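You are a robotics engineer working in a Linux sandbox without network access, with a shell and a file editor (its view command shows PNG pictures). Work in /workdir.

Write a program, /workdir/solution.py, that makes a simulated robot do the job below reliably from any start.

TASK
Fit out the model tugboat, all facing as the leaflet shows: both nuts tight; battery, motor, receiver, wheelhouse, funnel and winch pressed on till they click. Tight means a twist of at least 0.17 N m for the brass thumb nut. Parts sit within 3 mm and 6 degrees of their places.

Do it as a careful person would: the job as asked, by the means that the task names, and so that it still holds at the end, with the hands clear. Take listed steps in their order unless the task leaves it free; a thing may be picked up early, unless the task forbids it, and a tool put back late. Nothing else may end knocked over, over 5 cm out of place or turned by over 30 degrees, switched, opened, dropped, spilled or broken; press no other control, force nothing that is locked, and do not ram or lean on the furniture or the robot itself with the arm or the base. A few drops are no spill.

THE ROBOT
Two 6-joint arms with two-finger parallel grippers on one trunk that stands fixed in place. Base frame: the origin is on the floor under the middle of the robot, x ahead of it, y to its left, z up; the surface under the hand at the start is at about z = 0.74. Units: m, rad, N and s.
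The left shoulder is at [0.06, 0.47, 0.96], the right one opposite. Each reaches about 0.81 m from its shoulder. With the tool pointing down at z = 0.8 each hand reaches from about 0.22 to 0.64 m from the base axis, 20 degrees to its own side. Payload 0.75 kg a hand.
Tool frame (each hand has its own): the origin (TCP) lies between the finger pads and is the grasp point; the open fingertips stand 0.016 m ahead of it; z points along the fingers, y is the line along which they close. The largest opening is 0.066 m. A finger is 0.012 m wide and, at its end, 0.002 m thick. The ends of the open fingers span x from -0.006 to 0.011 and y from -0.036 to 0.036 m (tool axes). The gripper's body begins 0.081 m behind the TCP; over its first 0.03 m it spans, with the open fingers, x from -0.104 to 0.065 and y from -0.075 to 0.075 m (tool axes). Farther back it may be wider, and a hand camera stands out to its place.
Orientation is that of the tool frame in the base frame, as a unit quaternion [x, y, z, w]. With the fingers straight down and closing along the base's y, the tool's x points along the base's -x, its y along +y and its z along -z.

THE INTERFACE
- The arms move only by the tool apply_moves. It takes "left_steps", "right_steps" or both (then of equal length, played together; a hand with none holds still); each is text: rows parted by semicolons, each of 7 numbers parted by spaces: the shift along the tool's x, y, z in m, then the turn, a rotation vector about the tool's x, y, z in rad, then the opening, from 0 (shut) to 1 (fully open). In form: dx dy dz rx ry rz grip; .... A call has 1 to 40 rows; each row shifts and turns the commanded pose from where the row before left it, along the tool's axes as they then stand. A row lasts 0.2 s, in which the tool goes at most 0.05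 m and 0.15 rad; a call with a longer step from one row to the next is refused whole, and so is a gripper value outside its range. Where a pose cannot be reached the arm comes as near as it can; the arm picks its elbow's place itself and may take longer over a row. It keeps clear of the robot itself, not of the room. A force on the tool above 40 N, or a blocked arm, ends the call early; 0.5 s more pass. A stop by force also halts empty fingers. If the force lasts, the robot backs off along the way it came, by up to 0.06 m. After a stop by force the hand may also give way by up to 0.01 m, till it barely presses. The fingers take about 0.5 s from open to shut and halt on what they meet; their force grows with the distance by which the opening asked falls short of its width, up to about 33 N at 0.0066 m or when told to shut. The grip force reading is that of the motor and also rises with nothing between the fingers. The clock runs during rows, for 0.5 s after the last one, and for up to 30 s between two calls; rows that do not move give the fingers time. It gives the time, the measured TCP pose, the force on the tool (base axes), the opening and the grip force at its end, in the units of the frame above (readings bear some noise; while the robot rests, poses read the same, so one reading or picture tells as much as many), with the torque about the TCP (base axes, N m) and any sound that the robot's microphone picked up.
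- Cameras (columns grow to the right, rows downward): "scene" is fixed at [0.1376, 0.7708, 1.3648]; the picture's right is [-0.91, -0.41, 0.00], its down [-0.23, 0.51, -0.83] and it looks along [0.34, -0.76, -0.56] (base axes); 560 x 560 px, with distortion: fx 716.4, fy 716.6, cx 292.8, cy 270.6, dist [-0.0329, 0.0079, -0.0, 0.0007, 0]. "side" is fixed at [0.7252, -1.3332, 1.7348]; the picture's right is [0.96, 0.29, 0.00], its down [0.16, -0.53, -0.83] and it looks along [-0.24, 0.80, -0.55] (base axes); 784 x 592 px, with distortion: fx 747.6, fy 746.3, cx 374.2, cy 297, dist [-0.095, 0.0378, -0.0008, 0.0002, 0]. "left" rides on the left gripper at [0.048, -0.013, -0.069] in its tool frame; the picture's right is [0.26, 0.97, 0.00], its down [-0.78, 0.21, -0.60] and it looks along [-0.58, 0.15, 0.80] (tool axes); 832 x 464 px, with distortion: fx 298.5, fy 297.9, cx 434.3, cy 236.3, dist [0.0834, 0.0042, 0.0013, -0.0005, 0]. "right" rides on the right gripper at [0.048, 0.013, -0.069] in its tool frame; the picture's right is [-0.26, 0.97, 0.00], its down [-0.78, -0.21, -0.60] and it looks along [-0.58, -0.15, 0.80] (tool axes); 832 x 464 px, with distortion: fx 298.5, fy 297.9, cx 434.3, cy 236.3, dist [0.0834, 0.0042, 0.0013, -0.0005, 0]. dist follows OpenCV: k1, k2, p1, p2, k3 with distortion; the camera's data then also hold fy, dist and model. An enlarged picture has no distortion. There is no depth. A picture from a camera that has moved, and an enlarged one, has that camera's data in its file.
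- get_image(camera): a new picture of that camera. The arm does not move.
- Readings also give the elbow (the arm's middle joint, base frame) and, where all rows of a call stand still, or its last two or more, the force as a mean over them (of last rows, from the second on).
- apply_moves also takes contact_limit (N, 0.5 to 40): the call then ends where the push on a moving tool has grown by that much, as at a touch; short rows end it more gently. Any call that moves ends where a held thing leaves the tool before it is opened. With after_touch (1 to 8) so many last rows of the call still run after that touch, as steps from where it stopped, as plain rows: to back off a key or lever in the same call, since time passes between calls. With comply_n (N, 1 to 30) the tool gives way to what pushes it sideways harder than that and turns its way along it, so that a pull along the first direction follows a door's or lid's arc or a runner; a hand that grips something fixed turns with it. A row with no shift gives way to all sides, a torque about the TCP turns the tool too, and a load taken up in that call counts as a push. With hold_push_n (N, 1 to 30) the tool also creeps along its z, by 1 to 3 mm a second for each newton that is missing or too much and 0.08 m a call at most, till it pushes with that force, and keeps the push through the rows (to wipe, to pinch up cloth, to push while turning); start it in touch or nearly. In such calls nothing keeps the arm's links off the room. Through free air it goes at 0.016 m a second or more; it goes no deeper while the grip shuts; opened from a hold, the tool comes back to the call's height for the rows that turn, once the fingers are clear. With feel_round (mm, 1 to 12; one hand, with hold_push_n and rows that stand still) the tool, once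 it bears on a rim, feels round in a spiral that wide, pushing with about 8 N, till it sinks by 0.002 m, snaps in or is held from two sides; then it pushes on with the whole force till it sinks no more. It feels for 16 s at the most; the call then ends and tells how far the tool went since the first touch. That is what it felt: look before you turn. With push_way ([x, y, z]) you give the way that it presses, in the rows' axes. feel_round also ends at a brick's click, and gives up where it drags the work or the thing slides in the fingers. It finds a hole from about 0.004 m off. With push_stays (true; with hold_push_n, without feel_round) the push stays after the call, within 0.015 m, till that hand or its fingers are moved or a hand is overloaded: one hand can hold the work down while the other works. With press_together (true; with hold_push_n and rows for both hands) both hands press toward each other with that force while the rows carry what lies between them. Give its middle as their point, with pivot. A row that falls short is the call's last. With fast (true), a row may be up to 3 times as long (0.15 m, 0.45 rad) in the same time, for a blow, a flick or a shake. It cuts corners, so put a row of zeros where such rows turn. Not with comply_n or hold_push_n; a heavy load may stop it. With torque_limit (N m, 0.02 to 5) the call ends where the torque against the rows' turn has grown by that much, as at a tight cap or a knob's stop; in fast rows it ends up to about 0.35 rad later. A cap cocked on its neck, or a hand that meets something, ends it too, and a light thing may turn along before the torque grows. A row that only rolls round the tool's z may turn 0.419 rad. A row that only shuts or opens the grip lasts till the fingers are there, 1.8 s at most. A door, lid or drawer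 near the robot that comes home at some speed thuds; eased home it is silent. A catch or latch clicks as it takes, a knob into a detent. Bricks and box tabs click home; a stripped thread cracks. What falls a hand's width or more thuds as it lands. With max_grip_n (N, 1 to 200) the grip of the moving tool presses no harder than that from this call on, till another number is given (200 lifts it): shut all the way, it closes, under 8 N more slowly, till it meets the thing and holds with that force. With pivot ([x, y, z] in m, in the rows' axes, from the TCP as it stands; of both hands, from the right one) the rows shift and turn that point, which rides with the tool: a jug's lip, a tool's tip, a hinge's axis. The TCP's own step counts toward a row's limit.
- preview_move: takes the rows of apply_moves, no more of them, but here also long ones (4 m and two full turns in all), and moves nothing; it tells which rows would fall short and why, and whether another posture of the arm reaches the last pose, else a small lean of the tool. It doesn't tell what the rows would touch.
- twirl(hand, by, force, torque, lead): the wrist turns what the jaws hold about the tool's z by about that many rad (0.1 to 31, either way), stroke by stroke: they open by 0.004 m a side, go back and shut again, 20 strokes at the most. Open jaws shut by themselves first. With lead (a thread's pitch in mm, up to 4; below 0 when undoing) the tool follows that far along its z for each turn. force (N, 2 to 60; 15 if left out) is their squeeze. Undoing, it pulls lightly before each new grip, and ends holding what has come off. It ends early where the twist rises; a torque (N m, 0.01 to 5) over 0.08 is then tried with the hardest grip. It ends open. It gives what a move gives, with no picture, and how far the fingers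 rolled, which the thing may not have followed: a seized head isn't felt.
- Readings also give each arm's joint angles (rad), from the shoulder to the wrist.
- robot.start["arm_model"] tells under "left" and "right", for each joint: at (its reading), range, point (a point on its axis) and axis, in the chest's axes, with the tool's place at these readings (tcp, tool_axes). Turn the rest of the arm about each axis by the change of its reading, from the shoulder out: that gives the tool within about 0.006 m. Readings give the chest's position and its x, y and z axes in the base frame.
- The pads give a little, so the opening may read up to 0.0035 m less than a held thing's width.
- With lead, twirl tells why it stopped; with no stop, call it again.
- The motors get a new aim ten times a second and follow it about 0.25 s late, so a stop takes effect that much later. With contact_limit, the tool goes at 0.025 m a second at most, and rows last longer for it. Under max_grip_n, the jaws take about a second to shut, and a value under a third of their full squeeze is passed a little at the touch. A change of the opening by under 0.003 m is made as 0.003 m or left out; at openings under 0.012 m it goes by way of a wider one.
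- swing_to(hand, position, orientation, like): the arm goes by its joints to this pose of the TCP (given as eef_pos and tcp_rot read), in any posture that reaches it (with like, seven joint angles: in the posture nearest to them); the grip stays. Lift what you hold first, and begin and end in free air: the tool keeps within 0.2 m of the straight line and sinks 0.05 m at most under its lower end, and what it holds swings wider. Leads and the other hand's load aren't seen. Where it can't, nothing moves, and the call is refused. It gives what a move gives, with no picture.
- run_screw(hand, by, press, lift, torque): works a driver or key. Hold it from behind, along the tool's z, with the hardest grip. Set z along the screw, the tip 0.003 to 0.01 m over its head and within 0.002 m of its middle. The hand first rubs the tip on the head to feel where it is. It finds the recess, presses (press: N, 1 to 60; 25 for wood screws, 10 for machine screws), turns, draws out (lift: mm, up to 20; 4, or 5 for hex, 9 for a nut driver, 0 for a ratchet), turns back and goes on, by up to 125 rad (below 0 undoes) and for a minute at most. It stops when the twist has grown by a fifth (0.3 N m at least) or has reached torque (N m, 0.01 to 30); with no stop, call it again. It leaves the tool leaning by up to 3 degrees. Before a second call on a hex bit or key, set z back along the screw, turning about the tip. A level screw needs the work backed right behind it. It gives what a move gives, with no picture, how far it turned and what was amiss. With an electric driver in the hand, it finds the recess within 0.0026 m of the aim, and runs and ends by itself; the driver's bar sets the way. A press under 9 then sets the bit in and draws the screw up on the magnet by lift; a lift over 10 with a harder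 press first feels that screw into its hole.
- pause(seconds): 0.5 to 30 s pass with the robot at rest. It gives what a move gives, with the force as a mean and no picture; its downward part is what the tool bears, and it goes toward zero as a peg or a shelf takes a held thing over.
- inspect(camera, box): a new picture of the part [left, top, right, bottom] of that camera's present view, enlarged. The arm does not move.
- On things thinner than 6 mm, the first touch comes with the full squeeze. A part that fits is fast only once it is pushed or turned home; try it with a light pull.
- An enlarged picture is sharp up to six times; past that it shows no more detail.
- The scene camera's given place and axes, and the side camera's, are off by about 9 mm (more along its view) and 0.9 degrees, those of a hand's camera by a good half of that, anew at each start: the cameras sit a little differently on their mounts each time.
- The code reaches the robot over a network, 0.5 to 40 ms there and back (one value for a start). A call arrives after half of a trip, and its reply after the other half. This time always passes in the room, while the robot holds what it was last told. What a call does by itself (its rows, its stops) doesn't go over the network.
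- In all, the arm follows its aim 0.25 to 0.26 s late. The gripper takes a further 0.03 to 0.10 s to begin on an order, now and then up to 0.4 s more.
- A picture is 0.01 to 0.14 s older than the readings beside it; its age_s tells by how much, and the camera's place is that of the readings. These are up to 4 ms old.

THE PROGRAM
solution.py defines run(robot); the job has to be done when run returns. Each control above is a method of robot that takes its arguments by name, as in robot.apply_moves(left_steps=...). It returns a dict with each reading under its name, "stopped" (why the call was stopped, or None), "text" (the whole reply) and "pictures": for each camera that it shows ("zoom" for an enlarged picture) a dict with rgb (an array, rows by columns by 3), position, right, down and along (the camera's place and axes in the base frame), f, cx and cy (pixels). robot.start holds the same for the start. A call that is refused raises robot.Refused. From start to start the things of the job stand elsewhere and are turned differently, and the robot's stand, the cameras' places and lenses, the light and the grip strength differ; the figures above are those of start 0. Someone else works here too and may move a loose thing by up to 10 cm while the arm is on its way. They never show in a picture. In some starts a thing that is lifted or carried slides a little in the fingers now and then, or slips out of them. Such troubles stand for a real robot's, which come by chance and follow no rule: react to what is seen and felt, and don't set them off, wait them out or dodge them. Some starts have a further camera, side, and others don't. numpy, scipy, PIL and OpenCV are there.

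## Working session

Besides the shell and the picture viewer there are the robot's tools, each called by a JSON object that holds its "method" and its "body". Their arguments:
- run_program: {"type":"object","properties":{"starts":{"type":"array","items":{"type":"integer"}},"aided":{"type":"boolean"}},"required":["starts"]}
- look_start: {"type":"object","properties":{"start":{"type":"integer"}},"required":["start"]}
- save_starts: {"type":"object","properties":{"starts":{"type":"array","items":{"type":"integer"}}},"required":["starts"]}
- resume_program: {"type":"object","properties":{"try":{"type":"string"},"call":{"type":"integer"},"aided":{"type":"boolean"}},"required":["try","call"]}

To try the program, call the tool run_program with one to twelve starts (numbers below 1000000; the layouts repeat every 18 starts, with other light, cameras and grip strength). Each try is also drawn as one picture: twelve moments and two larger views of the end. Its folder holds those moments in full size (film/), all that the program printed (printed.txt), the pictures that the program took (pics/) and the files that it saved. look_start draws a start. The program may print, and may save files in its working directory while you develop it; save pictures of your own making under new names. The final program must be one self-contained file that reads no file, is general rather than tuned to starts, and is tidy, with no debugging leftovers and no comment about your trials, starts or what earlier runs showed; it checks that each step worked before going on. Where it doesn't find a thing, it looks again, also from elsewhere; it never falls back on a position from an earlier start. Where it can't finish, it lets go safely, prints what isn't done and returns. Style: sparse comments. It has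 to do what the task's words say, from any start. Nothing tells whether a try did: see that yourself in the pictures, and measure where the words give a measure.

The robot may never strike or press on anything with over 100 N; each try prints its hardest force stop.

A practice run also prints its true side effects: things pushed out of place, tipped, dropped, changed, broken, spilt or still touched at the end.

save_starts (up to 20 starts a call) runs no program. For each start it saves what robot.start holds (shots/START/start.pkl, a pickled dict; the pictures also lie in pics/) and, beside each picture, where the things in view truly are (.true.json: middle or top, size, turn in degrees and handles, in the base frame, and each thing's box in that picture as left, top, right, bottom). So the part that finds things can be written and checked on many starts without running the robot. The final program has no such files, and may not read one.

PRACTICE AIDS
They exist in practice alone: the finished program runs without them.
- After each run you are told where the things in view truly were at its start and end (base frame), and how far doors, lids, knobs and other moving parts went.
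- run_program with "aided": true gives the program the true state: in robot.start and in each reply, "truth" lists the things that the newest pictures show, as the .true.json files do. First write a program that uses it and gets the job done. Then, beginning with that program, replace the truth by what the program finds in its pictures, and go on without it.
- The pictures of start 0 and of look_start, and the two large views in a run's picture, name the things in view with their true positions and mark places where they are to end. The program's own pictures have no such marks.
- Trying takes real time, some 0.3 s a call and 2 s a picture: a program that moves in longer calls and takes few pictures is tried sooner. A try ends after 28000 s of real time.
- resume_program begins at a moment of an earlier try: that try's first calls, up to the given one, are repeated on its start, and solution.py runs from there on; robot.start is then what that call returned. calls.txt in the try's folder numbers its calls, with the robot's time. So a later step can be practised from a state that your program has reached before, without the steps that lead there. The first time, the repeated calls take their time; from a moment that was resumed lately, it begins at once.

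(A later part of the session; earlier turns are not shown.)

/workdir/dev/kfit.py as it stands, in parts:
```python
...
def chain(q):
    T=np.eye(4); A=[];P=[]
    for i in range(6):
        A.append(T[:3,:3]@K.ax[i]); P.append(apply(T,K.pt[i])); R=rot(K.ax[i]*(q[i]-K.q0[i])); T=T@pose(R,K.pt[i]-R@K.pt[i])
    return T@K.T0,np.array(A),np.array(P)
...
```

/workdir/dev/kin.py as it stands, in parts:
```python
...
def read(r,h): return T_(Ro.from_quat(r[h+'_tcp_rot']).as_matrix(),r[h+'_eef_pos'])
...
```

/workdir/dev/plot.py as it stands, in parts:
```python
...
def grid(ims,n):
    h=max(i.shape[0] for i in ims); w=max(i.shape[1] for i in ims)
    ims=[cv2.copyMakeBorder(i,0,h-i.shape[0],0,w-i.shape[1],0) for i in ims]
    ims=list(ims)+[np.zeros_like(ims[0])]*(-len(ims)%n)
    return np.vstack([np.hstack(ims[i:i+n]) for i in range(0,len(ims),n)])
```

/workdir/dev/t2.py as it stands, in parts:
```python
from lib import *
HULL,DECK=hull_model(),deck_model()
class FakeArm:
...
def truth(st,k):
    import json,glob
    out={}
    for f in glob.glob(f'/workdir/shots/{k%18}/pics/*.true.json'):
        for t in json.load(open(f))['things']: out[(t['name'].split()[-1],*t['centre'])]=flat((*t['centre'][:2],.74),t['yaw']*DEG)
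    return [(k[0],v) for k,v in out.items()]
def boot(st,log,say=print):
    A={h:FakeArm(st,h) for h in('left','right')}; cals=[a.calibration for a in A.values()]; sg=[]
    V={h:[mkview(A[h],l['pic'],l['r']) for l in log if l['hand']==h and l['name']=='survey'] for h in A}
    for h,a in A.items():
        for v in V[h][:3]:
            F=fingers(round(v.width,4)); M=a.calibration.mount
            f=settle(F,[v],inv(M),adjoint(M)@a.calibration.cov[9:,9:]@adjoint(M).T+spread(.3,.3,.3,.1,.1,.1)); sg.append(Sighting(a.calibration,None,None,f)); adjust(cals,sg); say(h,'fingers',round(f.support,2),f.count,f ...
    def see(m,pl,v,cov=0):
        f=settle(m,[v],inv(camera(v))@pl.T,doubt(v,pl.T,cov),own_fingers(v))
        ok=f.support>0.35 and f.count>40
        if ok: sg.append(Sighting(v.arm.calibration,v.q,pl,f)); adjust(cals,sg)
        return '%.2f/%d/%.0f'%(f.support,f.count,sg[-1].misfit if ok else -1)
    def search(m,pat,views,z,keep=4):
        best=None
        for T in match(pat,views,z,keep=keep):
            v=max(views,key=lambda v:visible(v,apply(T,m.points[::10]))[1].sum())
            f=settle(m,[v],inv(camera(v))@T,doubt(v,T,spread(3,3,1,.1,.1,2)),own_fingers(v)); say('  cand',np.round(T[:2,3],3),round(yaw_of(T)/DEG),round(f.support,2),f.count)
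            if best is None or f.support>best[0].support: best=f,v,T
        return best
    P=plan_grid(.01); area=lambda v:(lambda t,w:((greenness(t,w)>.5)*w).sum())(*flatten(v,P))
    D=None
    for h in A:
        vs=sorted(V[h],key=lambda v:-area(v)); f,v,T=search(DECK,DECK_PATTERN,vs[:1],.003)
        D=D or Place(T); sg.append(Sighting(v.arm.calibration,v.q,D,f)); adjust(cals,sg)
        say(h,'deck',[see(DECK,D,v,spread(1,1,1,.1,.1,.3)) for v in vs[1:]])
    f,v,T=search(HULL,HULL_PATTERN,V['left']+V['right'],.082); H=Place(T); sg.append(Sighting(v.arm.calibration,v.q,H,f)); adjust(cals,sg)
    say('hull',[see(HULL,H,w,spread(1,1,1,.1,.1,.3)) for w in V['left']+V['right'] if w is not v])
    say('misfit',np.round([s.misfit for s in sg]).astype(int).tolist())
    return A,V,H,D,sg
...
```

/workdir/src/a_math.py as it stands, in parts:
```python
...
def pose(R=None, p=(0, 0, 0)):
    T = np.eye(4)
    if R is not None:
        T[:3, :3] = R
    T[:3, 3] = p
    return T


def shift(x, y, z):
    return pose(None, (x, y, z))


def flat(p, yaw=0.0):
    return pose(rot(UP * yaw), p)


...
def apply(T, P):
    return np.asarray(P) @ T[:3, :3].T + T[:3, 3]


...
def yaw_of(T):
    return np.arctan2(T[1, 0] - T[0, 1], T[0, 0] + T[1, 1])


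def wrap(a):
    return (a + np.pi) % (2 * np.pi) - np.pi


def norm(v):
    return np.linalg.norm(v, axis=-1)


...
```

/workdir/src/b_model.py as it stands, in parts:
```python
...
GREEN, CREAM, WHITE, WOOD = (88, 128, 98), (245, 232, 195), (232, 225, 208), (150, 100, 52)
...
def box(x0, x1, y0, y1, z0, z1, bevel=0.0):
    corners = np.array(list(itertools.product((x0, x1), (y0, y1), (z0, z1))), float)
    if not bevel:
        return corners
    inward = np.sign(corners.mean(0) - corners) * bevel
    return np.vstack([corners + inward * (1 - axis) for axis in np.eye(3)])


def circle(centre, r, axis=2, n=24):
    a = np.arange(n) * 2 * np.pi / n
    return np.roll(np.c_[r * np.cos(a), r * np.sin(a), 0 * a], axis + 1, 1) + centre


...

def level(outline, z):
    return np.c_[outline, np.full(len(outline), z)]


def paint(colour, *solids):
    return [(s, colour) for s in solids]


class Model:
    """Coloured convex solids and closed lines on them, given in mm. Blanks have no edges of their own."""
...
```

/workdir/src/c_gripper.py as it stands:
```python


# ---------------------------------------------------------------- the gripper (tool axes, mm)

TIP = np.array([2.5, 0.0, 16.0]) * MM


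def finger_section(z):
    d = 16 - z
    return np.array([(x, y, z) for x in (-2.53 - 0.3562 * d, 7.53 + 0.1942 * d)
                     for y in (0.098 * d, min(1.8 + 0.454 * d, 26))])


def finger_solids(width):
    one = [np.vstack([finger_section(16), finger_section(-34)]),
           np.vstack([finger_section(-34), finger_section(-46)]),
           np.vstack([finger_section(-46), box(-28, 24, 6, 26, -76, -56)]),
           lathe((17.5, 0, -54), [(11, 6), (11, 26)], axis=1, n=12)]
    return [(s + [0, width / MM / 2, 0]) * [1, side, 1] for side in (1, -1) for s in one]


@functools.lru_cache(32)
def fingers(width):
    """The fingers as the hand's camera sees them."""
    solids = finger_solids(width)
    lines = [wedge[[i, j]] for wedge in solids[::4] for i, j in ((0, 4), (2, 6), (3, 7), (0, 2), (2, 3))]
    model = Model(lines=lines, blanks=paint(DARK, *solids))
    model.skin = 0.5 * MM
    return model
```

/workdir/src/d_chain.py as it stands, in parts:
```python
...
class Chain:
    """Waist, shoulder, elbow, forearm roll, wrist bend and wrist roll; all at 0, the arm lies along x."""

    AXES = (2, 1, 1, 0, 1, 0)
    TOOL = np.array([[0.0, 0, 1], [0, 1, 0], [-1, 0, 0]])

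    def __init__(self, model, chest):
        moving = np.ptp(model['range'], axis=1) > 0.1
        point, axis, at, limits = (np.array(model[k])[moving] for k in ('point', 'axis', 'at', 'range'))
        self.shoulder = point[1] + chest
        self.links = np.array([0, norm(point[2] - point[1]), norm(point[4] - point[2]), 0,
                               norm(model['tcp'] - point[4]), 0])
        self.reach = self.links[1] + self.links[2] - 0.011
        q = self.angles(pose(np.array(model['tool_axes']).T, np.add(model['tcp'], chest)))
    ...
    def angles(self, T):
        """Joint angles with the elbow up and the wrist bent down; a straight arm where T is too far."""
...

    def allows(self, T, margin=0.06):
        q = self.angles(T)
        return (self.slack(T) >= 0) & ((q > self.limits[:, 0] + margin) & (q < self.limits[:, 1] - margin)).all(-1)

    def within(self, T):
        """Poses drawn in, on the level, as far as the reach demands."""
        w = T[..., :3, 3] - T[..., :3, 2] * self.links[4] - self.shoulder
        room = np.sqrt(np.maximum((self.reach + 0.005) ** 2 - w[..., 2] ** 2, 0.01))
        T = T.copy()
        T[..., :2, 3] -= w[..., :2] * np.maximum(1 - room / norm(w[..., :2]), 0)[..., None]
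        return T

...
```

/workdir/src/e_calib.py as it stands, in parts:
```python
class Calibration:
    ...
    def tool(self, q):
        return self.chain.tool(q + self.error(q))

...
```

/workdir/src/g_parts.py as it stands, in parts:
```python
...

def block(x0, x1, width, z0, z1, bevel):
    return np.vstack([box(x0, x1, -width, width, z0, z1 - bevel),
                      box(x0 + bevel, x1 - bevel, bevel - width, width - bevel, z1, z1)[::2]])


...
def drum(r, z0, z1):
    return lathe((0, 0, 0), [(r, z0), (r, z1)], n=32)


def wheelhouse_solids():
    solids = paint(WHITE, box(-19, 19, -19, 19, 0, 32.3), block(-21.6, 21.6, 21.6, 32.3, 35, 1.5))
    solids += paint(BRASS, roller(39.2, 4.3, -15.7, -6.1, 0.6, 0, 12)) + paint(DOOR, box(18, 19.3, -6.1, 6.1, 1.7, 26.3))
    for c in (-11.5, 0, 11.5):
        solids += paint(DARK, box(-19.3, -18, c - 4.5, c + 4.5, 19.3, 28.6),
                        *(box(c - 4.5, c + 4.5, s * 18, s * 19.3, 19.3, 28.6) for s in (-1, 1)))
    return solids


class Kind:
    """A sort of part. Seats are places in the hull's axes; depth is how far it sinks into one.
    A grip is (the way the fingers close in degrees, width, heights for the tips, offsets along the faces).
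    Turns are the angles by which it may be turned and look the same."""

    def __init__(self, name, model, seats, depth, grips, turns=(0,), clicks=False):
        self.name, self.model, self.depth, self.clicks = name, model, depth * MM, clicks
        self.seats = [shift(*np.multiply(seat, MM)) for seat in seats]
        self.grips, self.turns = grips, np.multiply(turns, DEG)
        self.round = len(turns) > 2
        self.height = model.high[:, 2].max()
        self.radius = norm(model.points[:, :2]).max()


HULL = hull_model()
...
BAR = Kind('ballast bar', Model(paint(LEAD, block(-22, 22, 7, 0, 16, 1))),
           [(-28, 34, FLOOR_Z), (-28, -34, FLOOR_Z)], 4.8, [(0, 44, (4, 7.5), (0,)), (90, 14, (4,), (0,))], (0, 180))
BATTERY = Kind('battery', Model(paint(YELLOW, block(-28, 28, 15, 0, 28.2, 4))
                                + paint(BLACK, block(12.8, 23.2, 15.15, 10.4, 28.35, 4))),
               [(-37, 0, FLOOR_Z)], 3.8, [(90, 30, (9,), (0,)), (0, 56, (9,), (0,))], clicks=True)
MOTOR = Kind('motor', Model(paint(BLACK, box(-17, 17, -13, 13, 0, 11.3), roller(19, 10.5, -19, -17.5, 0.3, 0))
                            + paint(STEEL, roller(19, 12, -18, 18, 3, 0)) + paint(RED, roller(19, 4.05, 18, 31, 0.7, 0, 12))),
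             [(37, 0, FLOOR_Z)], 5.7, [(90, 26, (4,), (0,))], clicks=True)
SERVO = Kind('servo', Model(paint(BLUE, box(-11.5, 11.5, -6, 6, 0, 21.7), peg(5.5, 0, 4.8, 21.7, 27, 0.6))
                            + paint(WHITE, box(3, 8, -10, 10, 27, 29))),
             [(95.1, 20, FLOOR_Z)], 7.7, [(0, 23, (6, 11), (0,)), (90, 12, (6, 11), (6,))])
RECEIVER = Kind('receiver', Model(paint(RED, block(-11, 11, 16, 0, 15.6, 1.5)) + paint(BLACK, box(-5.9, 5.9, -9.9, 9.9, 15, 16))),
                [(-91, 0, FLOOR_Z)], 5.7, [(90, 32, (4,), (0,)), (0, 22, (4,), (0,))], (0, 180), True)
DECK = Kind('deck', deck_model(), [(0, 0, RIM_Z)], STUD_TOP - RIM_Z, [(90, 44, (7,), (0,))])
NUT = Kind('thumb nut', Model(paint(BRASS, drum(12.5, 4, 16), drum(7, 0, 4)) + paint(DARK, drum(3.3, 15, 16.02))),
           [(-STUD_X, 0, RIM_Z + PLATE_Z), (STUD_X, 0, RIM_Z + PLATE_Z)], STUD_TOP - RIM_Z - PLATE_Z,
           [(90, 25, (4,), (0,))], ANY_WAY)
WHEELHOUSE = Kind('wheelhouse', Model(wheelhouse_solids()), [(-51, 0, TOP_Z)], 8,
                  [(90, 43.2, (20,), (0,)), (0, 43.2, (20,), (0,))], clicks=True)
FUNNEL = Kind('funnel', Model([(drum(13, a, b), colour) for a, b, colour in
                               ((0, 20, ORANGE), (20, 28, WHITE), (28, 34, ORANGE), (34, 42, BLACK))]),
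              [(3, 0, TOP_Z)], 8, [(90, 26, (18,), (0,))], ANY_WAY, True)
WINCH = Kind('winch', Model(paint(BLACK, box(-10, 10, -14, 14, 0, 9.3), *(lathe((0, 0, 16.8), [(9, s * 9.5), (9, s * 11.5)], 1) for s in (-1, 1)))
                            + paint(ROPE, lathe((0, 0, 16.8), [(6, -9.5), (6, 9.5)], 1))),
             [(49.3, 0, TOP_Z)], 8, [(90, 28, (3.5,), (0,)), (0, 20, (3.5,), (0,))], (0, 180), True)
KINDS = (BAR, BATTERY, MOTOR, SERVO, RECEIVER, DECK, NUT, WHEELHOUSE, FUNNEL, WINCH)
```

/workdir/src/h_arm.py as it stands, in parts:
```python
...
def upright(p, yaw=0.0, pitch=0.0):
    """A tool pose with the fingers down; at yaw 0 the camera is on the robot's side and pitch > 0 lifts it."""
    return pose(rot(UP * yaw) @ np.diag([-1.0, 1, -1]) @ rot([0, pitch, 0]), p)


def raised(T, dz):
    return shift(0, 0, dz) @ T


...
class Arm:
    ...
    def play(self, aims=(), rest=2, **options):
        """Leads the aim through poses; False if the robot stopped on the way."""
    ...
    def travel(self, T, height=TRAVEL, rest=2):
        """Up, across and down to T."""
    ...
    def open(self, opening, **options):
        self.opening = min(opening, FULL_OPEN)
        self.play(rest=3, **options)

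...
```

```bash
cd /workdir && python3 - <<'EOF'
s=open('src/g_parts.py').read()
s=s.replace('''    A grip is (the way the fingers close in degrees, width, heights for the tips, offsets along the faces).
''','''    A grip is (way of closing in degrees, width, offset along the faces, height of the tips, of the contact).
''')
for a,b in (("[(0, 44, (4, 7.5), (0,)), (90, 14, (4,), (0,))]","[(0, 44, 0, 7.5, 11), (90, 14, 0, 5, 10)]"),
 ("[(90, 30, (9,), (0,)), (0, 56, (9,), (0,))]","[(90, 30, 0, 8, 16), (0, 56, 0, 8, 16)]"),
 ("[(90, 26, (4,), (0,))], clicks","[(90, 26, 0, 4, 9)], clicks"),
 ("[(0, 23, (6, 11), (0,)), (90, 12, (6, 11), (6,))]","[(0, 23, 0, 11, 16), (90, 12, -6, 10, 15)]"),
 ("[(90, 32, (4,), (0,)), (0, 22, (4,), (0,))]","[(90, 32, 0, 4, 9), (0, 22, 0, 4, 9)]"),
 ("[(90, 44, (7,), (0,))]","[(90, 44, 0, 7, 14)]"),
 ("[(90, 25, (4,), (0,))]","[(90, 25, 0, 5, 10)]"),
 ("[(90, 43.2, (20,), (0,)), (0, 43.2, (20,), (0,))]","[(90, 43.2, 0, 20, 33), (0, 43.2, 0, 20, 33)]"),
 ("[(90, 26, (18,), (0,))]","[(90, 26, 0, 18, 26)]"),
 ("[(90, 28, (3.5,), (0,)), (0, 20, (3.5,), (0,))]","[(90, 28, 0, 3.5, 7), (0, 20, 0, 3.5, 7)]")):
    assert a in s,a
    s=s.replace(a,b)
open('src/g_parts.py','w').write(s)
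EOF
cat >> src/c_gripper.py <<'EOF'


def surface(solid, spacing):
    points = []
    for a, b, c in solid[ConvexHull(solid).simplices]:
        n = int(max(norm(a - b), norm(a - c), norm(b - c)) / spacing) + 1
        points += [a + ((b - a) * i + (c - a) * j) / n for i in range(n + 1) for j in range(n + 1 - i)]
    points = np.vstack([solid, points])
    return points[np.unique(np.round(points / spacing), axis=0, return_index=True)[1]]


FINGER_POINTS = np.vstack([surface(s, 5 if k == 0 else 10) for k, s in enumerate(finger_solids(0)[:4])]) * MM
BODY_POINTS = np.vstack([surface(s, 18) for s in (box(-22, 22, -75, 75, -104, -81), box(40, 70, -32, 32, -104, -56),
                                                  box(-115, 60, -35, 35, -140, -100), drum(35, -235, -140))]) * MM


def hand_points(width):
    one = FINGER_POINTS + [0, width / 2, 0]
    return np.vstack([one, one * [1, -1, 1], BODY_POINTS])
EOF
python3 - <<'EOF'
import os
os.chdir('/workdir')
s=open('src/g_parts.py').read()
i,j=s.index('def block('),s.index('def wheelhouse_solids')
helpers=s[i:j]; s=s[:i]+s[j:]
open('src/g_parts.py','w').write(s)
b=open('src/b_model.py').read()
b=b.replace('def level(outline, z):',helpers+'def level(outline, z):')
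open('src/b_model.py','w').write(b)
EOF
cat > src/j_plan.py <<'EOF'


# ---------------------------------------------------------------- grasps

GAP = 4 * MM


class Thing:
    def __init__(self, kind, T):
        self.kind, self.model, self.T = kind, kind.model, T


def room(things, tools, width):
    """The least distance of the hand from the things and, scaled, from the table, for each tool pose."""
    P = np.einsum('nij,pj->npi', tools[:, :3, :3], hand_points(width)) + tools[:, None, :3, 3]
    least = np.minimum(25 * MM, np.where(P[..., 2] > TABLE + 2 * MM, 1, 0).min(1))
    least = np.minimum(least, P[:, -len(BODY_POINTS):, 2].min(1) - TABLE - 8 * MM)
    low, high = P.min((0, 1)), P.max((0, 1))
    for thing in things:
        if (np.abs(thing.T[:2, 3] - (low + high)[:2] / 2) < (high - low)[:2] / 2 + thing.kind.radius + 0.02).all():
            least = np.minimum(least, thing.model.room(apply(inv(thing.T), P - UP * 1.5 * MM)).min(1))
    return least


class Grasp:
    """A tool pose in a part's axes."""

    def __init__(self, grip, turn, tilt, skew=0.0):
        way, width, offset, tip, contact = grip
        depth = contact - tip
        height = max(contact, tip + depth * np.cos(tilt) + 5 * abs(np.sin(tilt)))
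        self.T = (flat((0, 0, 0), way * DEG - np.pi / 2) @ upright((offset * MM, 0, height * MM), turn + skew, tilt)
                  @ shift(*(UP * depth * MM - TIP)))
        self.grip, self.width, self.tilt, self.skew = grip, width * MM, tilt, skew
        self.cost = (tilt / 0.5) ** 2 + (skew / 0.2) ** 2


@functools.cache
def grasps(kind):
    return [Grasp(grip, turn, tilt) for grip in kind.grips for turn in (0, np.pi) for tilt in np.arange(-50, 51, 5) * DEG]


def judge(arm, grasp_list, poses, things):
    """The cost of each grasp on a part at each of the poses; infinite where it cannot be had."""
    tools = poses[:, None] @ np.array([g.T for g in grasp_list])
    cost = np.full(tools.shape[:2], np.inf)
    able = arm.chain.allows(tools, 0.15) & arm.chain.allows(raised(tools, 0.06), 0.1)
    for k, grasp in enumerate(grasp_list):
        rows = np.flatnonzero(able[:, k])
        if len(rows):
            free = room(things, tools[rows, k], min(grasp.width + 2 * GAP, FULL_OPEN))
            slack = arm.chain.slack(tools[rows, k])
            cost[rows, k] = np.where(free > 0, grasp.cost + 3 * np.exp(-free / 0.003) + 2 * np.exp(-slack / 0.01), np.inf)
    return cost
EOF
cat > dev/t4.py <<'EOF'
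from t2 import *
import json
NAMES=dict(bar=BAR,pack=BATTERY,motor=MOTOR,servo=SERVO,receiver=RECEIVER,deck=DECK,nut=NUT,wheelhouse=WHEELHOUSE,funnel=FUNNEL,winch=WINCH)
HULLK=Kind('hull',HULL,[],0,[])
def truth_things(k):
    out={}
    for f in glob.glob(f'/workdir/shots/{k%18}/pics/*.true.json'):
        for t in json.load(open(f))['things']: out[(t['name'],*t['centre'])]=t
    L=[]
    for t in out.values():
        n=t['name'].split()[-1]; T=flat((*t['centre'][:2],.74),t['yaw']*DEG)
        if 'crown' in t['name'] or n not in NAMES and n!='hull':
            s=np.array(t['size'])*500; L.append(Thing(Kind('other',Model(paint(WOOD,box(-s[0],s[0],-s[1],s[1],0,2*s[2]))),[],0,[]),T)); continue
        L.append(Thing(NAMES.get(n,HULLK),T@shift({'hull':.0044,'deck':.0044,'motor':-.006}.get(n,0),0,0)))
    return L
if __name__=='__main__':
  print(len(FINGER_POINTS),len(BODY_POINTS))
  st=pickle.load(open('shots/0/start.pkl','rb')); A=[FakeArm(st,h) for h in('left','right')]
  for k in range(18):
    L=truth_things(k); H=[t for t in L if t.kind is HULLK][0]; line_=f'{k:2d} hull {H.T[0,3]:.3f} {H.T[1,3]:+.3f} '
    for kind in KINDS:
        for t,seat in zip([t for t in L if t.kind is kind],kind.seats):
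            others=[o for o in L if o is not t]; G=grasps(kind); turns=np.array([flat((0,0,0),a) for a in kind.turns])
            pick=np.array([judge(a,G,t.T@turns,others).min(0) for a in A]); put=np.array([judge(a,G,H.T@seat@turns,others).min(0) for a in A])
            tot=pick+put; a,g=np.unravel_index(tot.argmin(),tot.shape)
            d=lambda c:'-' if np.isinf(c.min()) else 'LR'[np.unravel_index(c.argmin(),c.shape)[0]]+'%d'%abs(round(G[np.unravel_index(c.argmin(),c.shape)[1]].tilt/DEG))
            line_+=' %s:%s'%(kind.name[:3],d(tot) if np.isfinite(tot.min()) else '[%s>%s]'%(d(pick),d(put)))
            t.T=H.T@seat
    print(line_)
EOF
sed -i 's/^HULL,DECK=hull_model(),deck_model()/DECKM=DECK.model/; s/search(DECK,/search(DECKM,/; s/see(DECK,/see(DECKM,/' dev/t2.py
time python3 dev/t4.py
```

```text
309 360
 0 hull 0.473 +0.034  bal:[R30>L15] bal:[R0>L5] bat:L5 mot:[L10>R15] ser:[R5>R5] rec:L5 dec:L15 thu:[R0>L0] thu:R0 whe:L5 fun:R25 win:R15
 1 hull 0.462 +0.074  bal:[->L5] bal:[R20>L5] bat:L0 mot:L10 ser:[->L25] rec:[->L5] dec:L5 thu:[R15>L0] thu:R5 whe:L0 fun:R30 win:R25
 2 hull 0.519 +0.163  bal:[R5>L5] bal:[->L5] bat:L0 mot:L5 ser:[R0>L25] rec:[->L5] dec:L0 thu:[->L0] thu:L25 whe:L0 fun:[->L5] win:[R0>L10]
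 3 hull 0.468 +0.157  bal:[R0>L5] bal:[->L5] bat:L5 mot:L5 ser:[->L5] rec:[->L5] dec:L0 thu:[R0>L0] thu:R20 whe:L0 fun:[R5>L0] win:[R10>L0]
 4 hull 0.483 +0.141  bal:[R10>L5] bal:[->L5] bat:L0 mot:L10 ser:[->L15] rec:L0 dec:L0 thu:L35 thu:R20 whe:L0 fun:R50 win:[R0>L5]
 5 hull 0.474 +0.092  bal:[R35>L5] bal:[->L5] bat:L20 mot:L5 ser:[R0>L25] rec:L5 dec:L5 thu:[R0>L0] thu:R10 whe:L0 fun:L25 win:R30
 6 hull 0.451 +0.187  bal:[R0>L5] bal:[R25>L5] bat:[->L0] mot:L5 ser:[R20>L5] rec:L10 dec:L0 thu:R25 thu:L25 whe:L0 fun:[->L0] win:L15
 7 hull 0.534 +0.243  bal:[R5>L5] bal:L10 bat:L0 mot:L10 ser:[R0>L5] rec:L5 dec:L0 thu:L15 thu:[->L0] whe:L0 fun:L0 win:L15
 8 hull 0.475 +0.194  bal:[R20>L5] bal:[R0>L5] bat:L0 mot:[->L0] ser:[R0>L5] rec:L5 dec:L0 thu:L40 thu:R30 whe:L0 fun:[->L0] win:[R5>L0]
 9 hull 0.470 -0.064  bal:R15 bal:R0 bat:L25 mot:[L0>R0] ser:R5 rec:L10 dec:R5 thu:R30 thu:R5 whe:[->R20] fun:R5 win:[->R0]
10 hull 0.455 +0.148  bal:[->L5] bal:[R0>L5] bat:L5 mot:L0 ser:L5 rec:L0 dec:L0 thu:L35 thu:R30 whe:L0 fun:R50 win:R45
11 hull 0.453 +0.028  bal:[R10>L10] bal:[R0>L5] bat:[->L5] mot:L15 ser:R5 rec:L5 dec:L10 thu:[R0>L0] thu:R0 whe:L5 fun:R20 win:L30
12 hull 0.468 +0.058  bal:[R0>L10] bal:[R0>L5] bat:L0 mot:[L5>L15] ser:[->R15] rec:L5 dec:L5 thu:[->L0] thu:R5 whe:L10 fun:[->L10] win:R20
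13 hull 0.426 +0.133  bal:[R0>L5] bal:[L10>L5] bat:L0 mot:L10 ser:[R0>L5] rec:[->L5] dec:L0 thu:L40 thu:[->L10] whe:L0 fun:R40 win:R30
14 hull 0.518 +0.007  bal:[R0>L30] bal:[->-] bat:L20 mot:[L20>R25] ser:R15 rec:L10 dec:L30 thu:[R0>L5] thu:R5 whe:L20 fun:R25 win:R25
15 hull 0.469 +0.092  bal:[R5>L5] bal:[R30>L5] bat:L0 mot:L5 ser:L25 rec:L5 dec:L0 thu:[R0>L0] thu:R10 whe:L15 fun:R35 win:R30
16 hull 0.509 -0.027  bal:[->-] bal:[R0>-] bat:L25 mot:[L0>R15] ser:R5 rec:L10 dec:[L0>R25] thu:R45 thu:R0 whe:L30 fun:R20 win:R10
17 hull 0.461 +0.137  bal:[R10>L5] bal:[->L5] bat:L0 mot:[->L0] ser:[R0>L15] rec:L5 dec:L0 thu:[R10>L0] thu:R20 whe:L0 fun:L15 win:R45
real	0m42.622s
user	0m43.138s
sys	0m0.952s
```

```bash
cd /workdir && cat > dev/t5.py <<'EOF'
from t4 import *
st=pickle.load(open('shots/0/start.pkl','rb')); A=[FakeArm(st,h) for h in('left','right')]
ims=[]
for k in range(18):
    L=truth_things(k); H=[t for t in L if t.kind is HULLK][0]
    im=np.full((290,480,3),255,np.uint8); px=lambda p:(int(240-p[1]*480),int(290-(p[0]-.16)*480))
    for a in A:
        for r,c in((.595,(200,200,200)),(.695,(220,220,255))): cv2.circle(im,px(a.chain.shoulder),int(r*480),c)
    for t in L:
        col=(0,0,0)
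        if t.kind in KINDS:
            others=[o for o in L if o is not t]; G=grasps(t.kind); turns=np.array([flat((0,0,0),a) for a in t.kind.turns])
            ok=np.isfinite(min(judge(a,G,t.T@turns,others).min() for a in A))
            if not ok:
                col=(0,0,255); free=np.isfinite(min(judge(a,G,t.T@turns,[]).min() for a in A))
                dd=[t.T[:2,3]-a.chain.shoulder[:2] for a in A]; d=min(dd,key=norm)
                print(k,t.kind.name,np.round(t.T[:2,3],3),'dist',np.round([norm(x) for x in dd],3),'rel yaw',round(wrap(2*(yaw_of(t.T)-np.arctan2(d[1],d[0])))/2/DEG),'blocked' if free else 'reach')
            cv2.putText(im,t.kind.name[:3],px(t.T[:2,3]+[.012,-.012]),0,.35,col)
        P=apply(t.T,t.model.points)[:,:2]; cv2.polylines(im,[np.array([px(p) for p in P[ConvexHull(P).vertices]])],True,col)
    ims.append(lab(im,k))
cv2.imwrite('v/a.png',grid(ims,4))
EOF
time python3 dev/t5.py
```

```text
1 servo [ 0.715 -0.284] dist [0.999 0.681] rel yaw -33 reach
1 ballast bar [0.569 0.021] dist [0.679 0.707] rel yaw -53 reach
1 receiver [0.611 0.111] dist [0.658 0.801] rel yaw 42 reach
2 ballast bar [0.63  0.138] dist [0.66  0.833] rel yaw -89 blocked
2 receiver [0.659 0.218] dist [0.65  0.912] rel yaw -4 blocked
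2 thumb nut [ 0.663 -0.062] dist [0.804 0.728] rel yaw 19 reach
2 funnel [0.641 0.078] dist [0.701 0.799] rel yaw -36 blocked
3 servo [0.638 0.065] dist [0.706 0.788] rel yaw -75 reach
3 ballast bar [ 0.632 -0.06 ] dist [0.78  0.704] rel yaw -3 reach
3 receiver [0.593 0.02 ] dist [0.697 0.724] rel yaw -32 reach
4 servo [ 0.577 -0.004] dist [0.701 0.696] rel yaw 39 reach
4 ballast bar [0.59  0.069] dist [0.665 0.756] rel yaw 84 blocked
5 ballast bar [ 0.584 -0.02 ] dist [0.717 0.691] rel yaw 66 reach
6 battery [0.618 0.174] dist [0.632 0.852] rel yaw -74 blocked
6 funnel [ 0.604 -0.011] dist [0.726 0.712] rel yaw 58 reach
7 thumb nut [0.576 0.029] dist [0.679 0.718] rel yaw 6 blocked
8 motor [0.617 0.061] dist [0.691 0.77 ] rel yaw 31 reach
8 funnel [ 0.62 -0.02] dist [0.744 0.718] rel yaw 30 reach
9 wheelhouse [0.598 0.023] dist [0.699 0.73 ] rel yaw -44 reach
9 winch [ 0.621 -0.137] dist [0.826 0.652] rel yaw -10 blocked
10 ballast bar [0.584 0.06 ] dist [0.665 0.745] rel yaw 23 blocked
11 battery [0.61  0.107] dist [0.659 0.797] rel yaw 34 blocked
12 servo [ 0.566 -0.092] dist [0.756 0.632] rel yaw -30 blocked
12 thumb nut [ 0.721 -0.176] dist [0.924 0.723] rel yaw 53 reach
13 receiver [0.54  0.064] dist [0.629 0.718] rel yaw -50 blocked
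14 ballast bar [ 0.699 -0.249] dist [0.962 0.676] rel yaw 32 reach
16 ballast bar [ 0.63  -0.099] dist [0.805 0.68 ] rel yaw 65 blocked
17 ballast bar [0.607 0.091] dist [0.665 0.783] rel yaw 3 blocked
17 motor [0.616 0.175] dist [0.629 0.852] rel yaw 87 reach
real	0m19.168s
user	0m19.707s
sys	0m1.012s
```

View /workdir/v/a.png

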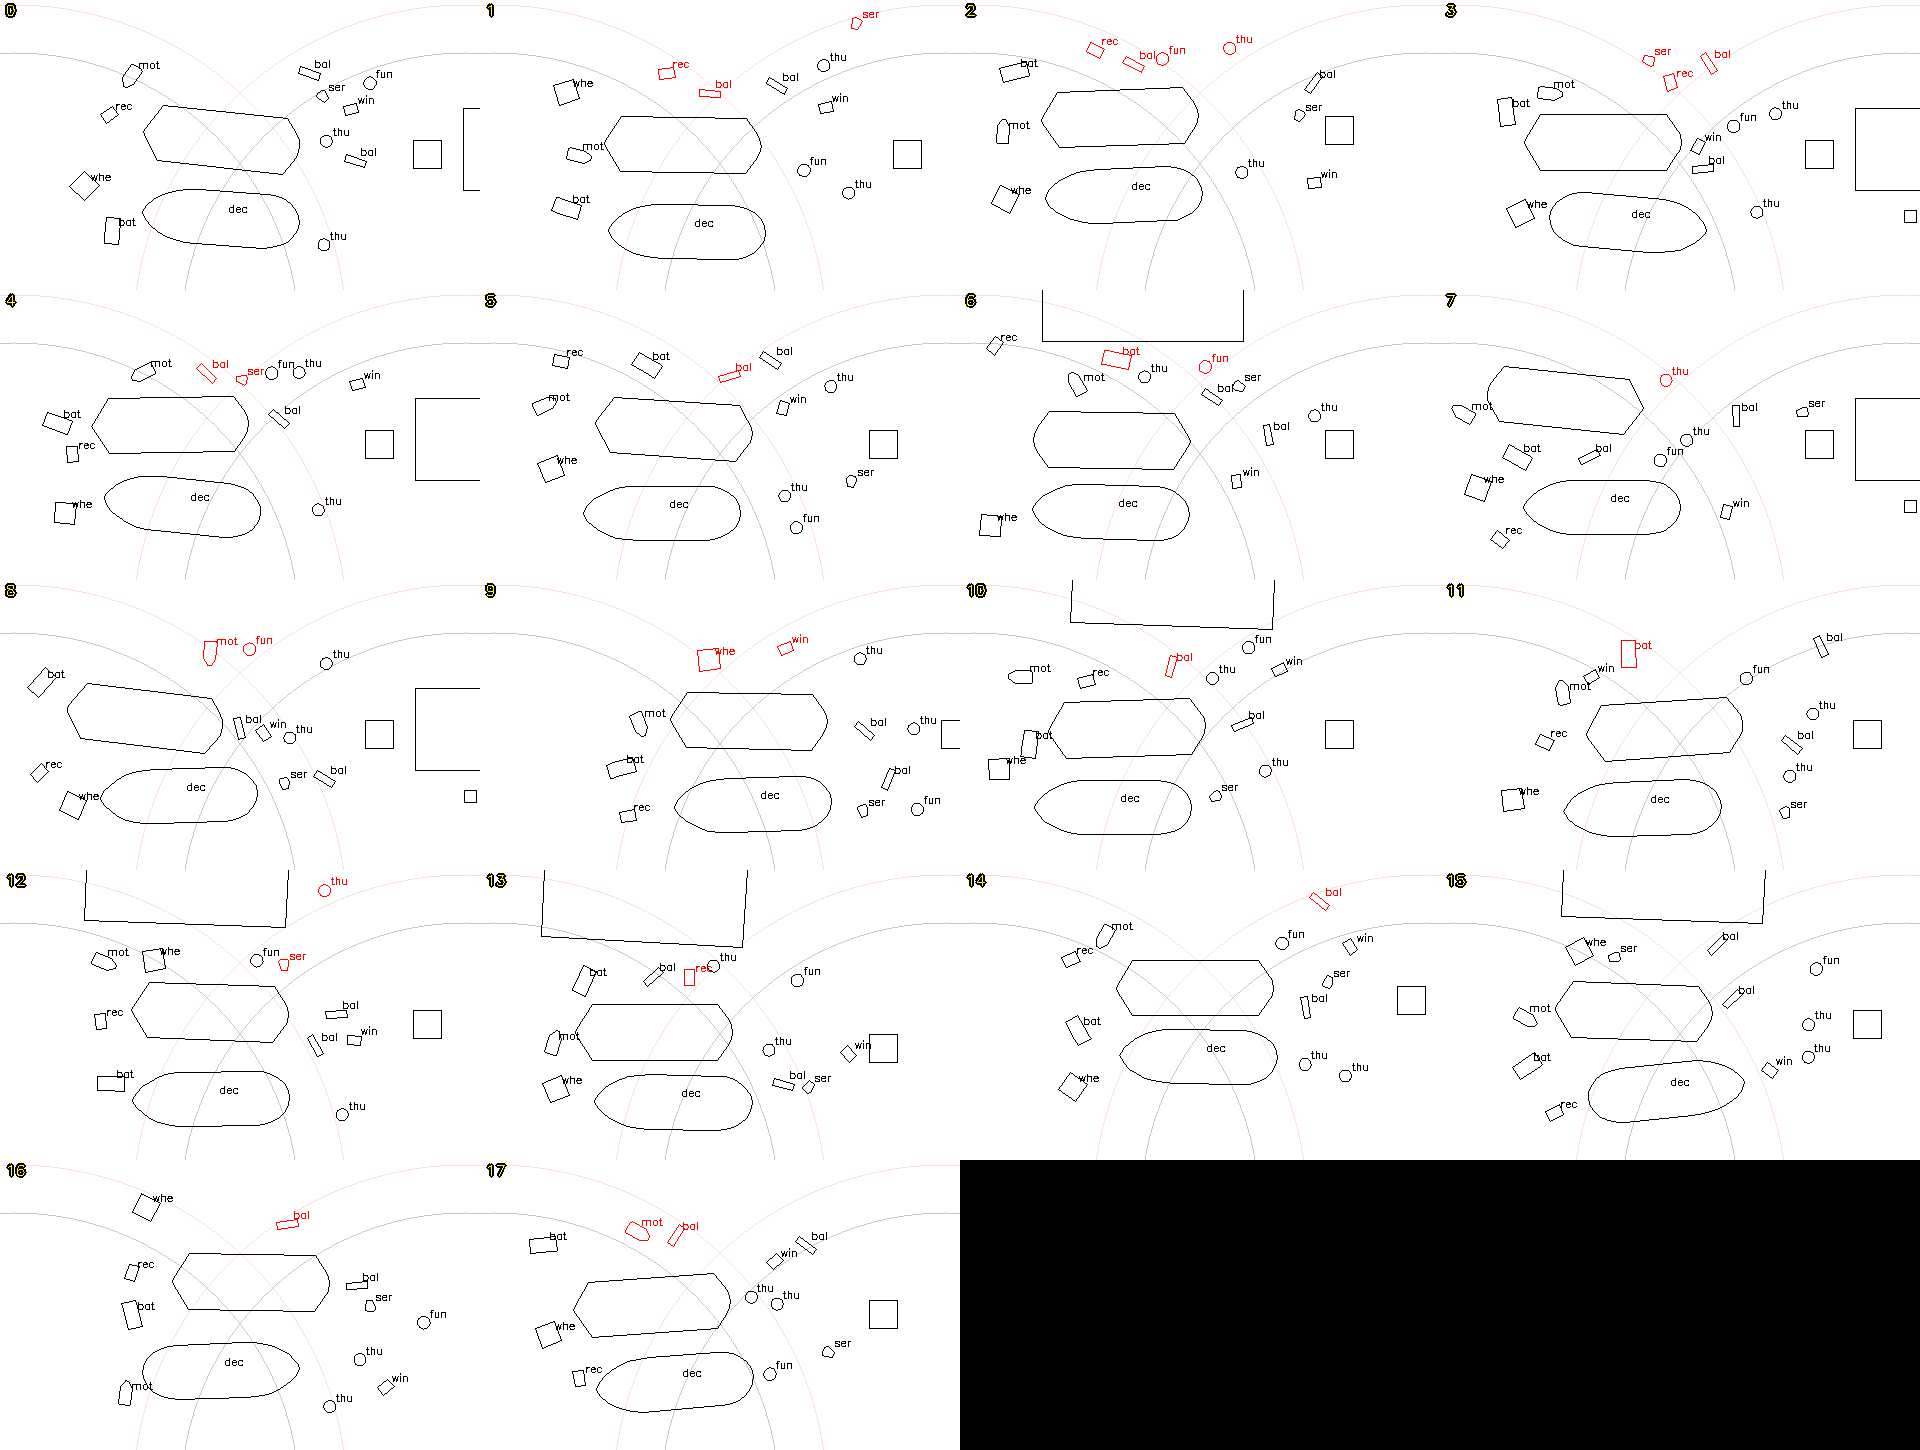

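```bash
cd /workdir && python3 - <<'EOF'
s=open('src/d_chain.py').read()
old=s[s.index("    def allows(self"):s.index("    def within(")]
new='''    def allows(self, T):
        q = self.angles(T)
        inside = (q > self.limits[:, 0] + self.MARGINS) & (q < self.limits[:, 1] - self.MARGINS)
        return (self.slack(T) >= 0) & inside.all(-1)

'''
s=s.replace(old,new).replace("    AXES = (2, 1, 1, 0, 1, 0)\n","    AXES = (2, 1, 1, 0, 1, 0)\n    MARGINS = np.array([0.1, 0.015, 0.1, 0.15, 0.12, 0.15])\n")
open('src/d_chain.py','w').write(s)
s=open('src/c_gripper.py').read()
s=s.replace("box(40, 70, -32, 32, -104, -56)","box(40, 70, -28, 28, -104, -58)")
open('src/c_gripper.py','w').write(s)
s=open('src/g_parts.py').read()
s=s.replace("[(90, 26, 0, 4, 9)], clicks","[(90, 26, 0, 4, 9), (0, 50, 0, 9, 19)], clicks")
open('src/g_parts.py','w').write(s)
EOF
cat > src/j_plan.py <<'EOF'


# ---------------------------------------------------------------- grasps

GAP = 4 * MM


class Thing:
    def __init__(self, kind, T):
        self.kind, self.model, self.T = kind, kind.model, T


def room(things, tools, width):
    """The least distance of the hand from the things, for each tool pose; 0 where it meets the table."""
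    points = hand_points(width)
    P = points @ tools[:, :3, :3].transpose(0, 2, 1) + tools[:, None, :3, 3]
    least = np.minimum((P[..., 2].min(1) > TABLE + 2 * MM) * 25 * MM, P[:, -len(BODY_POINTS):, 2].min(1) - TABLE - 8 * MM)
    for thing in things:
        near = P[..., 2] < thing.T[2, 3] + thing.kind.height + 2 * MM
        near[near] = norm(P[near][:, :2] - thing.T[:2, 3]) < thing.kind.radius + 25 * MM
        np.minimum.at(least, np.nonzero(near)[0], thing.model.room(apply(inv(thing.T), P[near] - UP * 1.5 * MM)))
    return least


class Grasp:
    """A tool pose in a part's axes."""

    def __init__(self, grip, turn, tilt, skew):
        way, width, offset, tip, contact = grip
        depth = contact - tip
        height = max(contact, tip + depth * np.cos(tilt) + 5 * abs(np.sin(tilt)))
        self.T = (flat((0, 0, 0), way * DEG - np.pi / 2) @ upright((offset * MM, 0, height * MM), turn + skew, tilt)
                  @ shift(*(UP * depth * MM - TIP)))
        self.grip, self.width, self.tilt, self.skew = grip, width * MM, tilt, skew
        self.opening = (width / np.cos(skew) + 18 * abs(np.tan(skew))) * MM + 2 * GAP
        self.cost = (tilt / 0.5) ** 2 + (skew / 0.2) ** 2


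@functools.cache
def grasps(kind, skews=(0,)):
    every = [Grasp(grip, turn, tilt * DEG, skew * DEG) for grip in kind.grips for turn in (0, np.pi)
             for tilt in range(-50, 51, 5) for skew in ((0,) if kind.round else skews)]
    return [g for g in every if g.opening <= FULL_OPEN]


def judge(arm, choice, poses, things):
    """The cost of each grasp on a part at each of the poses; infinite where it cannot be had."""
    tools = poses[:, None] @ np.array([g.T for g in choice])
    cost = np.array([g.cost for g in choice]) + 2 * np.exp(-np.maximum(arm.chain.slack(tools), 0) / 0.01)
    cost[~(arm.chain.allows(tools) & arm.chain.allows(raised(tools, 0.05)))] = np.inf
    openings = np.array([g.opening for g in choice])
    for opening in set(openings):
        which = np.isfinite(cost) & (openings == opening)
        free = room(things, tools[which], opening)
        cost[which] += np.where(free > 0, 4 * np.exp(-np.abs(free) / 0.004), np.inf)
    return cost
EOF
cat > dev/t6.py <<'EOF'
from t4 import *
st=pickle.load(open('shots/0/start.pkl','rb')); A=[FakeArm(st,h) for h in('left','right')]
SK=(0,-10,10,-20,20,-30,30)
for k in range(18):
  for mode in (0,1,2):
    L=truth_things(k); H=[t for t in L if t.kind is HULLK][0]; D=[t for t in L if t.kind is DECK][0]
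    def free(t,dx):
        P=apply(shift(-dx,0,0)@t.T,t.model.points); 
        return all(t.model.room(apply(inv(shift(-dx,0,0)@t.T),apply(o.T,o.model.points))).min()>.008 for o in L if o is not t)
    def slide_(t,xmin):
        d=0
        while t.T[0,3]-d-.005>xmin and free(t,d+.005): d+=.005
        t.T=shift(-d,0,0)@t.T; return d
    dd=slide_(D,.25) if mode==2 else 0
    dh=slide_(H,.36) if mode else 0
    line_=f'{k:2d} m{mode} d{dd*1000:3.0f} h{dh*1000:3.0f}'
    for kind in KINDS:
        for t,seat in zip([t for t in L if t.kind is kind],kind.seats):
            others=[o for o in L if o is not t]; G=grasps(kind,SK); G0=grasps(kind); turns=np.array([flat((0,0,0),a) for a in kind.turns])
            pick=np.array([judge(a,G,t.T@turns,others).min(0) for a in A]); put=np.array([judge(a,G0,H.T@seat@turns,others).min(0) for a in A])
            g=G[np.unravel_index(pick.argmin(),pick.shape)[1]]; g2=G0[np.unravel_index(put.argmin(),put.shape)[1]]
            if pick.min()>3.5: line_+=' %s:%s'%(kind.name[:3],'NONE' if np.isinf(pick.min()) else '%d/%d(%.0f)'%(abs(round(g.tilt/DEG)),abs(round(g.skew/DEG)),pick.min()))
            if np.isinf(put.min()) or abs(g2.tilt)>(.3 if kind is not NUT else .01): line_+=' >%s:%s'%(kind.name[:3],'NONE' if np.isinf(put.min()) else abs(round(g2.tilt/DEG)))
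            t.T=H.T@seat
    print(line_,flush=True)
EOF
time python3 dev/t6.py
```

```text
 0 m0 d  0 h  0 >thu:5
 0 m1 d  0 h 35
 0 m2 d 55 h 90
 1 m0 d  0 h  0 bal:45/10(7) >ser:25 >thu:5
 1 m1 d  0 h 55 bal:45/10(5)
 1 m2 d 30 h 85
 2 m0 d  0 h  0 bal:NONE >ser:25 rec:20/20(4) thu:45/0(4) >thu:20 fun:NONE
 2 m1 d  0 h 35 thu:45/0(4) >thu:15 fun:NONE
 2 m2 d105 h140 thu:45/0(4)
 3 m0 d  0 h  0 ser:35/10(7) rec:NONE >thu:10
 3 m1 d  0 h 35 rec:35/10(5) >thu:5
 3 m2 d 45 h 80
 4 m0 d  0 h  0 bal:NONE ser:40/10(4) >thu:15
 4 m1 d  0 h 35 ser:40/10(4) >thu:10
 4 m2 d 60 h 95 ser:40/10(4) >thu:5
 5 m0 d  0 h  0 bal:45/30(11) bat:20/0(4) >ser:25 >thu:10
 5 m1 d  0 h 45 bal:30/10(4) >thu:5
 5 m2 d 45 h 90
 6 m0 d  0 h  0 bat:NONE >thu:5
 6 m1 d  0 h 25
 6 m2 d 50 h 75
 7 m0 d  0 h  0 >thu:5
 7 m1 d  0 h 25 >thu:5
 7 m2 d 60 h 25 >thu:5
 8 m0 d  0 h  0 mot:30/20(9) >thu:5
 8 m1 d  0 h 35
 8 m2 d 60 h 95
 9 m0 d  0 h  0 >bal:20 >rec:25 >thu:10 whe:NONE >whe:20 win:20/20(5)
 9 m1 d  0 h 45 >thu:5 whe:45/10(4)
 9 m2 d 45 h 90 whe:45/10(4)
10 m0 d  0 h  0 bal:25/10(4) >thu:10
10 m1 d  0 h 35 bal:20/10(4) >thu:5
10 m2 d 35 h 70 >thu:5
11 m0 d  0 h  0
11 m1 d  0 h 35
11 m2 d 35 h 70
12 m0 d  0 h  0 thu:45/0(4) >thu:5 >win:20
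12 m1 d  0 h 50 thu:45/0(4)
12 m2 d 35 h 85 thu:45/0(4)
13 m0 d  0 h  0 thu:45/0(4) >thu:10
13 m1 d  0 h 20 thu:40/0(4) >thu:5
13 m2 d 25 h 45 >thu:5
14 m0 d  0 h  0 >bal:30 >bal:NONE >bat:20 >mot:25 >dec:35 >thu:5 >thu:5 >whe:20 >fun:30 >win:25
14 m1 d  0 h 15 >bal:30 >bat:20 >mot:20 >dec:30 >thu:5 >thu:5 >whe:20 >fun:25 >win:20
14 m2 d120 h135
15 m0 d  0 h  0 >ser:25 >thu:10
15 m1 d  0 h 30 >thu:5
15 m2 d 50 h 80
16 m0 d  0 h  0 bal:35/30(11) >bal:40 >bal:NONE >bat:30 >dec:25 >thu:10 >whe:30 >fun:20
16 m1 d  0 h 55 bal:30/0(5) >bal:25
16 m2 d 70 h125
17 m0 d  0 h  0 >thu:15
17 m1 d  0 h 35 >thu:10
17 m2 d 50 h 85 >thu:5
real	2m4.745s
user	2m21.619s
sys	0m2.250s
```

```bash
cd /workdir && ls runs/008_start9 runs/008_start9/pics | head -20; du -sh runs/* | tail -4; df -h /workdir | tail -1; tail -3 runs/008_start9/calls.txt; cat runs/008_start9/printed.txt | cut -c1-300
```

```text
runs/008_start9:
calls.txt
film
film.png
log.pkl
pics
printed.txt
solution.py

runs/008_start9/pics:
000_left.json
000_left.png
000_right.json
000_right.png
000_scene.json
000_scene.png
000_side.json
000_side.png
006_left.json
006_left.png
41M	runs/007_start9
111M	runs/008_start13
117M	runs/008_start16
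111M	runs/008_start9
/dev/vda        252G  2.5G   79G   3% /
145 325.4 s apply_moves
146 325.4 s inspect
147 333.4 s apply_moves
[('survey', 20), ('funnel', 8), ('servo', 8), ('bar', 8), ('nut', 8), ('receiver', 8), ('pack', 8)]
```

```bash
cd /workdir && cat > solution.py <<'EOF'
import sys; sys.path.insert(0,'/workdir/dev')
from lib import *
def run(robot):
    A={h:Arm(robot,h) for h in('left','right')}; log=[]
    A['right'].travel(upright((0.27,-0.5,1.02)))
    a=A['left']; c=a.chain
    def go(q,tag,**k):
        a.play([c.tool(q)],**k); log.append((tag,q.copy(),a.q.copy(),a.force.copy(),a.reply['clock']))
    for n,(r,z,pitch) in enumerate(((.3,.85,0),(.45,.85,0),(.57,.85,0),(.68,.84,-35))):
        a.travel(upright((.06+r*np.cos(.2),.47-r*np.sin(.2),z),-.2,pitch*DEG)); q=c.angles(a.aim)
        for i in range(4): go(q,(n,-1))
        for j,steps in((2,[6]*3+[-6]*10+[6]*10),(1,[6]*3+[-6]*10+[6]*10),(0,[2]*5+[-2]*8+[2]*5),(4,[2]*5+[-2]*8+[2]*5),(3,[2]*5+[-2]*8+[2]*5),(5,[3]*5+[-3]*8)):
            if n in(0,2) and j in(3,5): continue
            for s in steps: q[j]+=s*1e-3; go(q,(n,j))
    pickle.dump(log,open('log.pkl','wb'))
EOF
```

```text
(no output)
```

{"method": "run_program", "body": {"starts": [9], "aided": true}}

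```text
start 9: the program ran to its end; ended at 473 s after 413 calls; force stops 0; side effects: none; picture: runs/009_start9/film.png
truly, at the start (base frame, m): open tugboat hull middle [0.47, -0.06, 0.788], turned -91.0 degrees; green tugboat deck middle [0.296, -0.069, 0.754], turned -88.0 degrees; blue rudder servo middle [0.283, -0.298, 0.754], turned 17.0 degrees; ballast bar middle [0.449, -0.301, 0.748], turned 49.0 degrees; ballast bar middle [0.349, -0.351, 0.748], turned 159.0 degrees; yellow battery pack middle [0.372, 0.206, 0.754], turned 106.0 degrees; drive motor middle [0.463, 0.168, 0.755], turned -158.0 degrees; red radio receiver middle [0.272, 0.192, 0.748], turned -170.0 degrees; brass thumb nut middle [0.454, -0.404, 0.748], turned 151.0 degrees; brass thumb nut middle [0.6, -0.292, 0.748], turned -151.0 degrees; white wheelhouse middle [0.598, 0.023, 0.762], turned -84.0 degrees; orange funnel middle [0.286, -0.411, 0.761], turned 67.0 degrees; towing winch middle [0.621, -0.137, 0.753], turned -159.0 degrees; capstan drum middle [0.443, -0.49, 0.778], turned -90.0 degrees; planked capstan base middle [0.453, -0.65, 0.798], turned -90.0 degrees
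truly, at the end (base frame, m): open tugboat hull middle [0.47, -0.06, 0.788], turned -91.0 degrees; green tugboat deck middle [0.296, -0.069, 0.754], turned -88.0 degrees; blue rudder servo middle [0.283, -0.298, 0.754], turned 17.0 degrees; ballast bar middle [0.449, -0.301, 0.748], turned 49.0 degrees; ballast bar middle [0.349, -0.351, 0.748], turned 159.0 degrees; yellow battery pack middle [0.372, 0.206, 0.754], turned 106.0 degrees; drive motor middle [0.463, 0.168, 0.755], turned -158.0 degrees; red radio receiver middle [0.272, 0.192, 0.748], turned -170.0 degrees; brass thumb nut middle [0.454, -0.404, 0.748], turned 151.0 degrees; brass thumb nut middle [0.6, -0.292, 0.748], turned -151.0 degrees; white wheelhouse middle [0.598, 0.023, 0.762], turned -84.0 degrees; orange funnel middle [0.286, -0.411, 0.761], turned 67.0 degrees; towing winch middle [0.621, -0.137, 0.753], turned -159.0 degrees; capstan drum middle [0.443, -0.49, 0.778], turned -90.0 degrees; brass crown nut middle [0.313, -0.68, 0.748], turned 90.0 degrees; planked capstan base middle [0.453, -0.65, 0.798], turned -90.0 degrees
```

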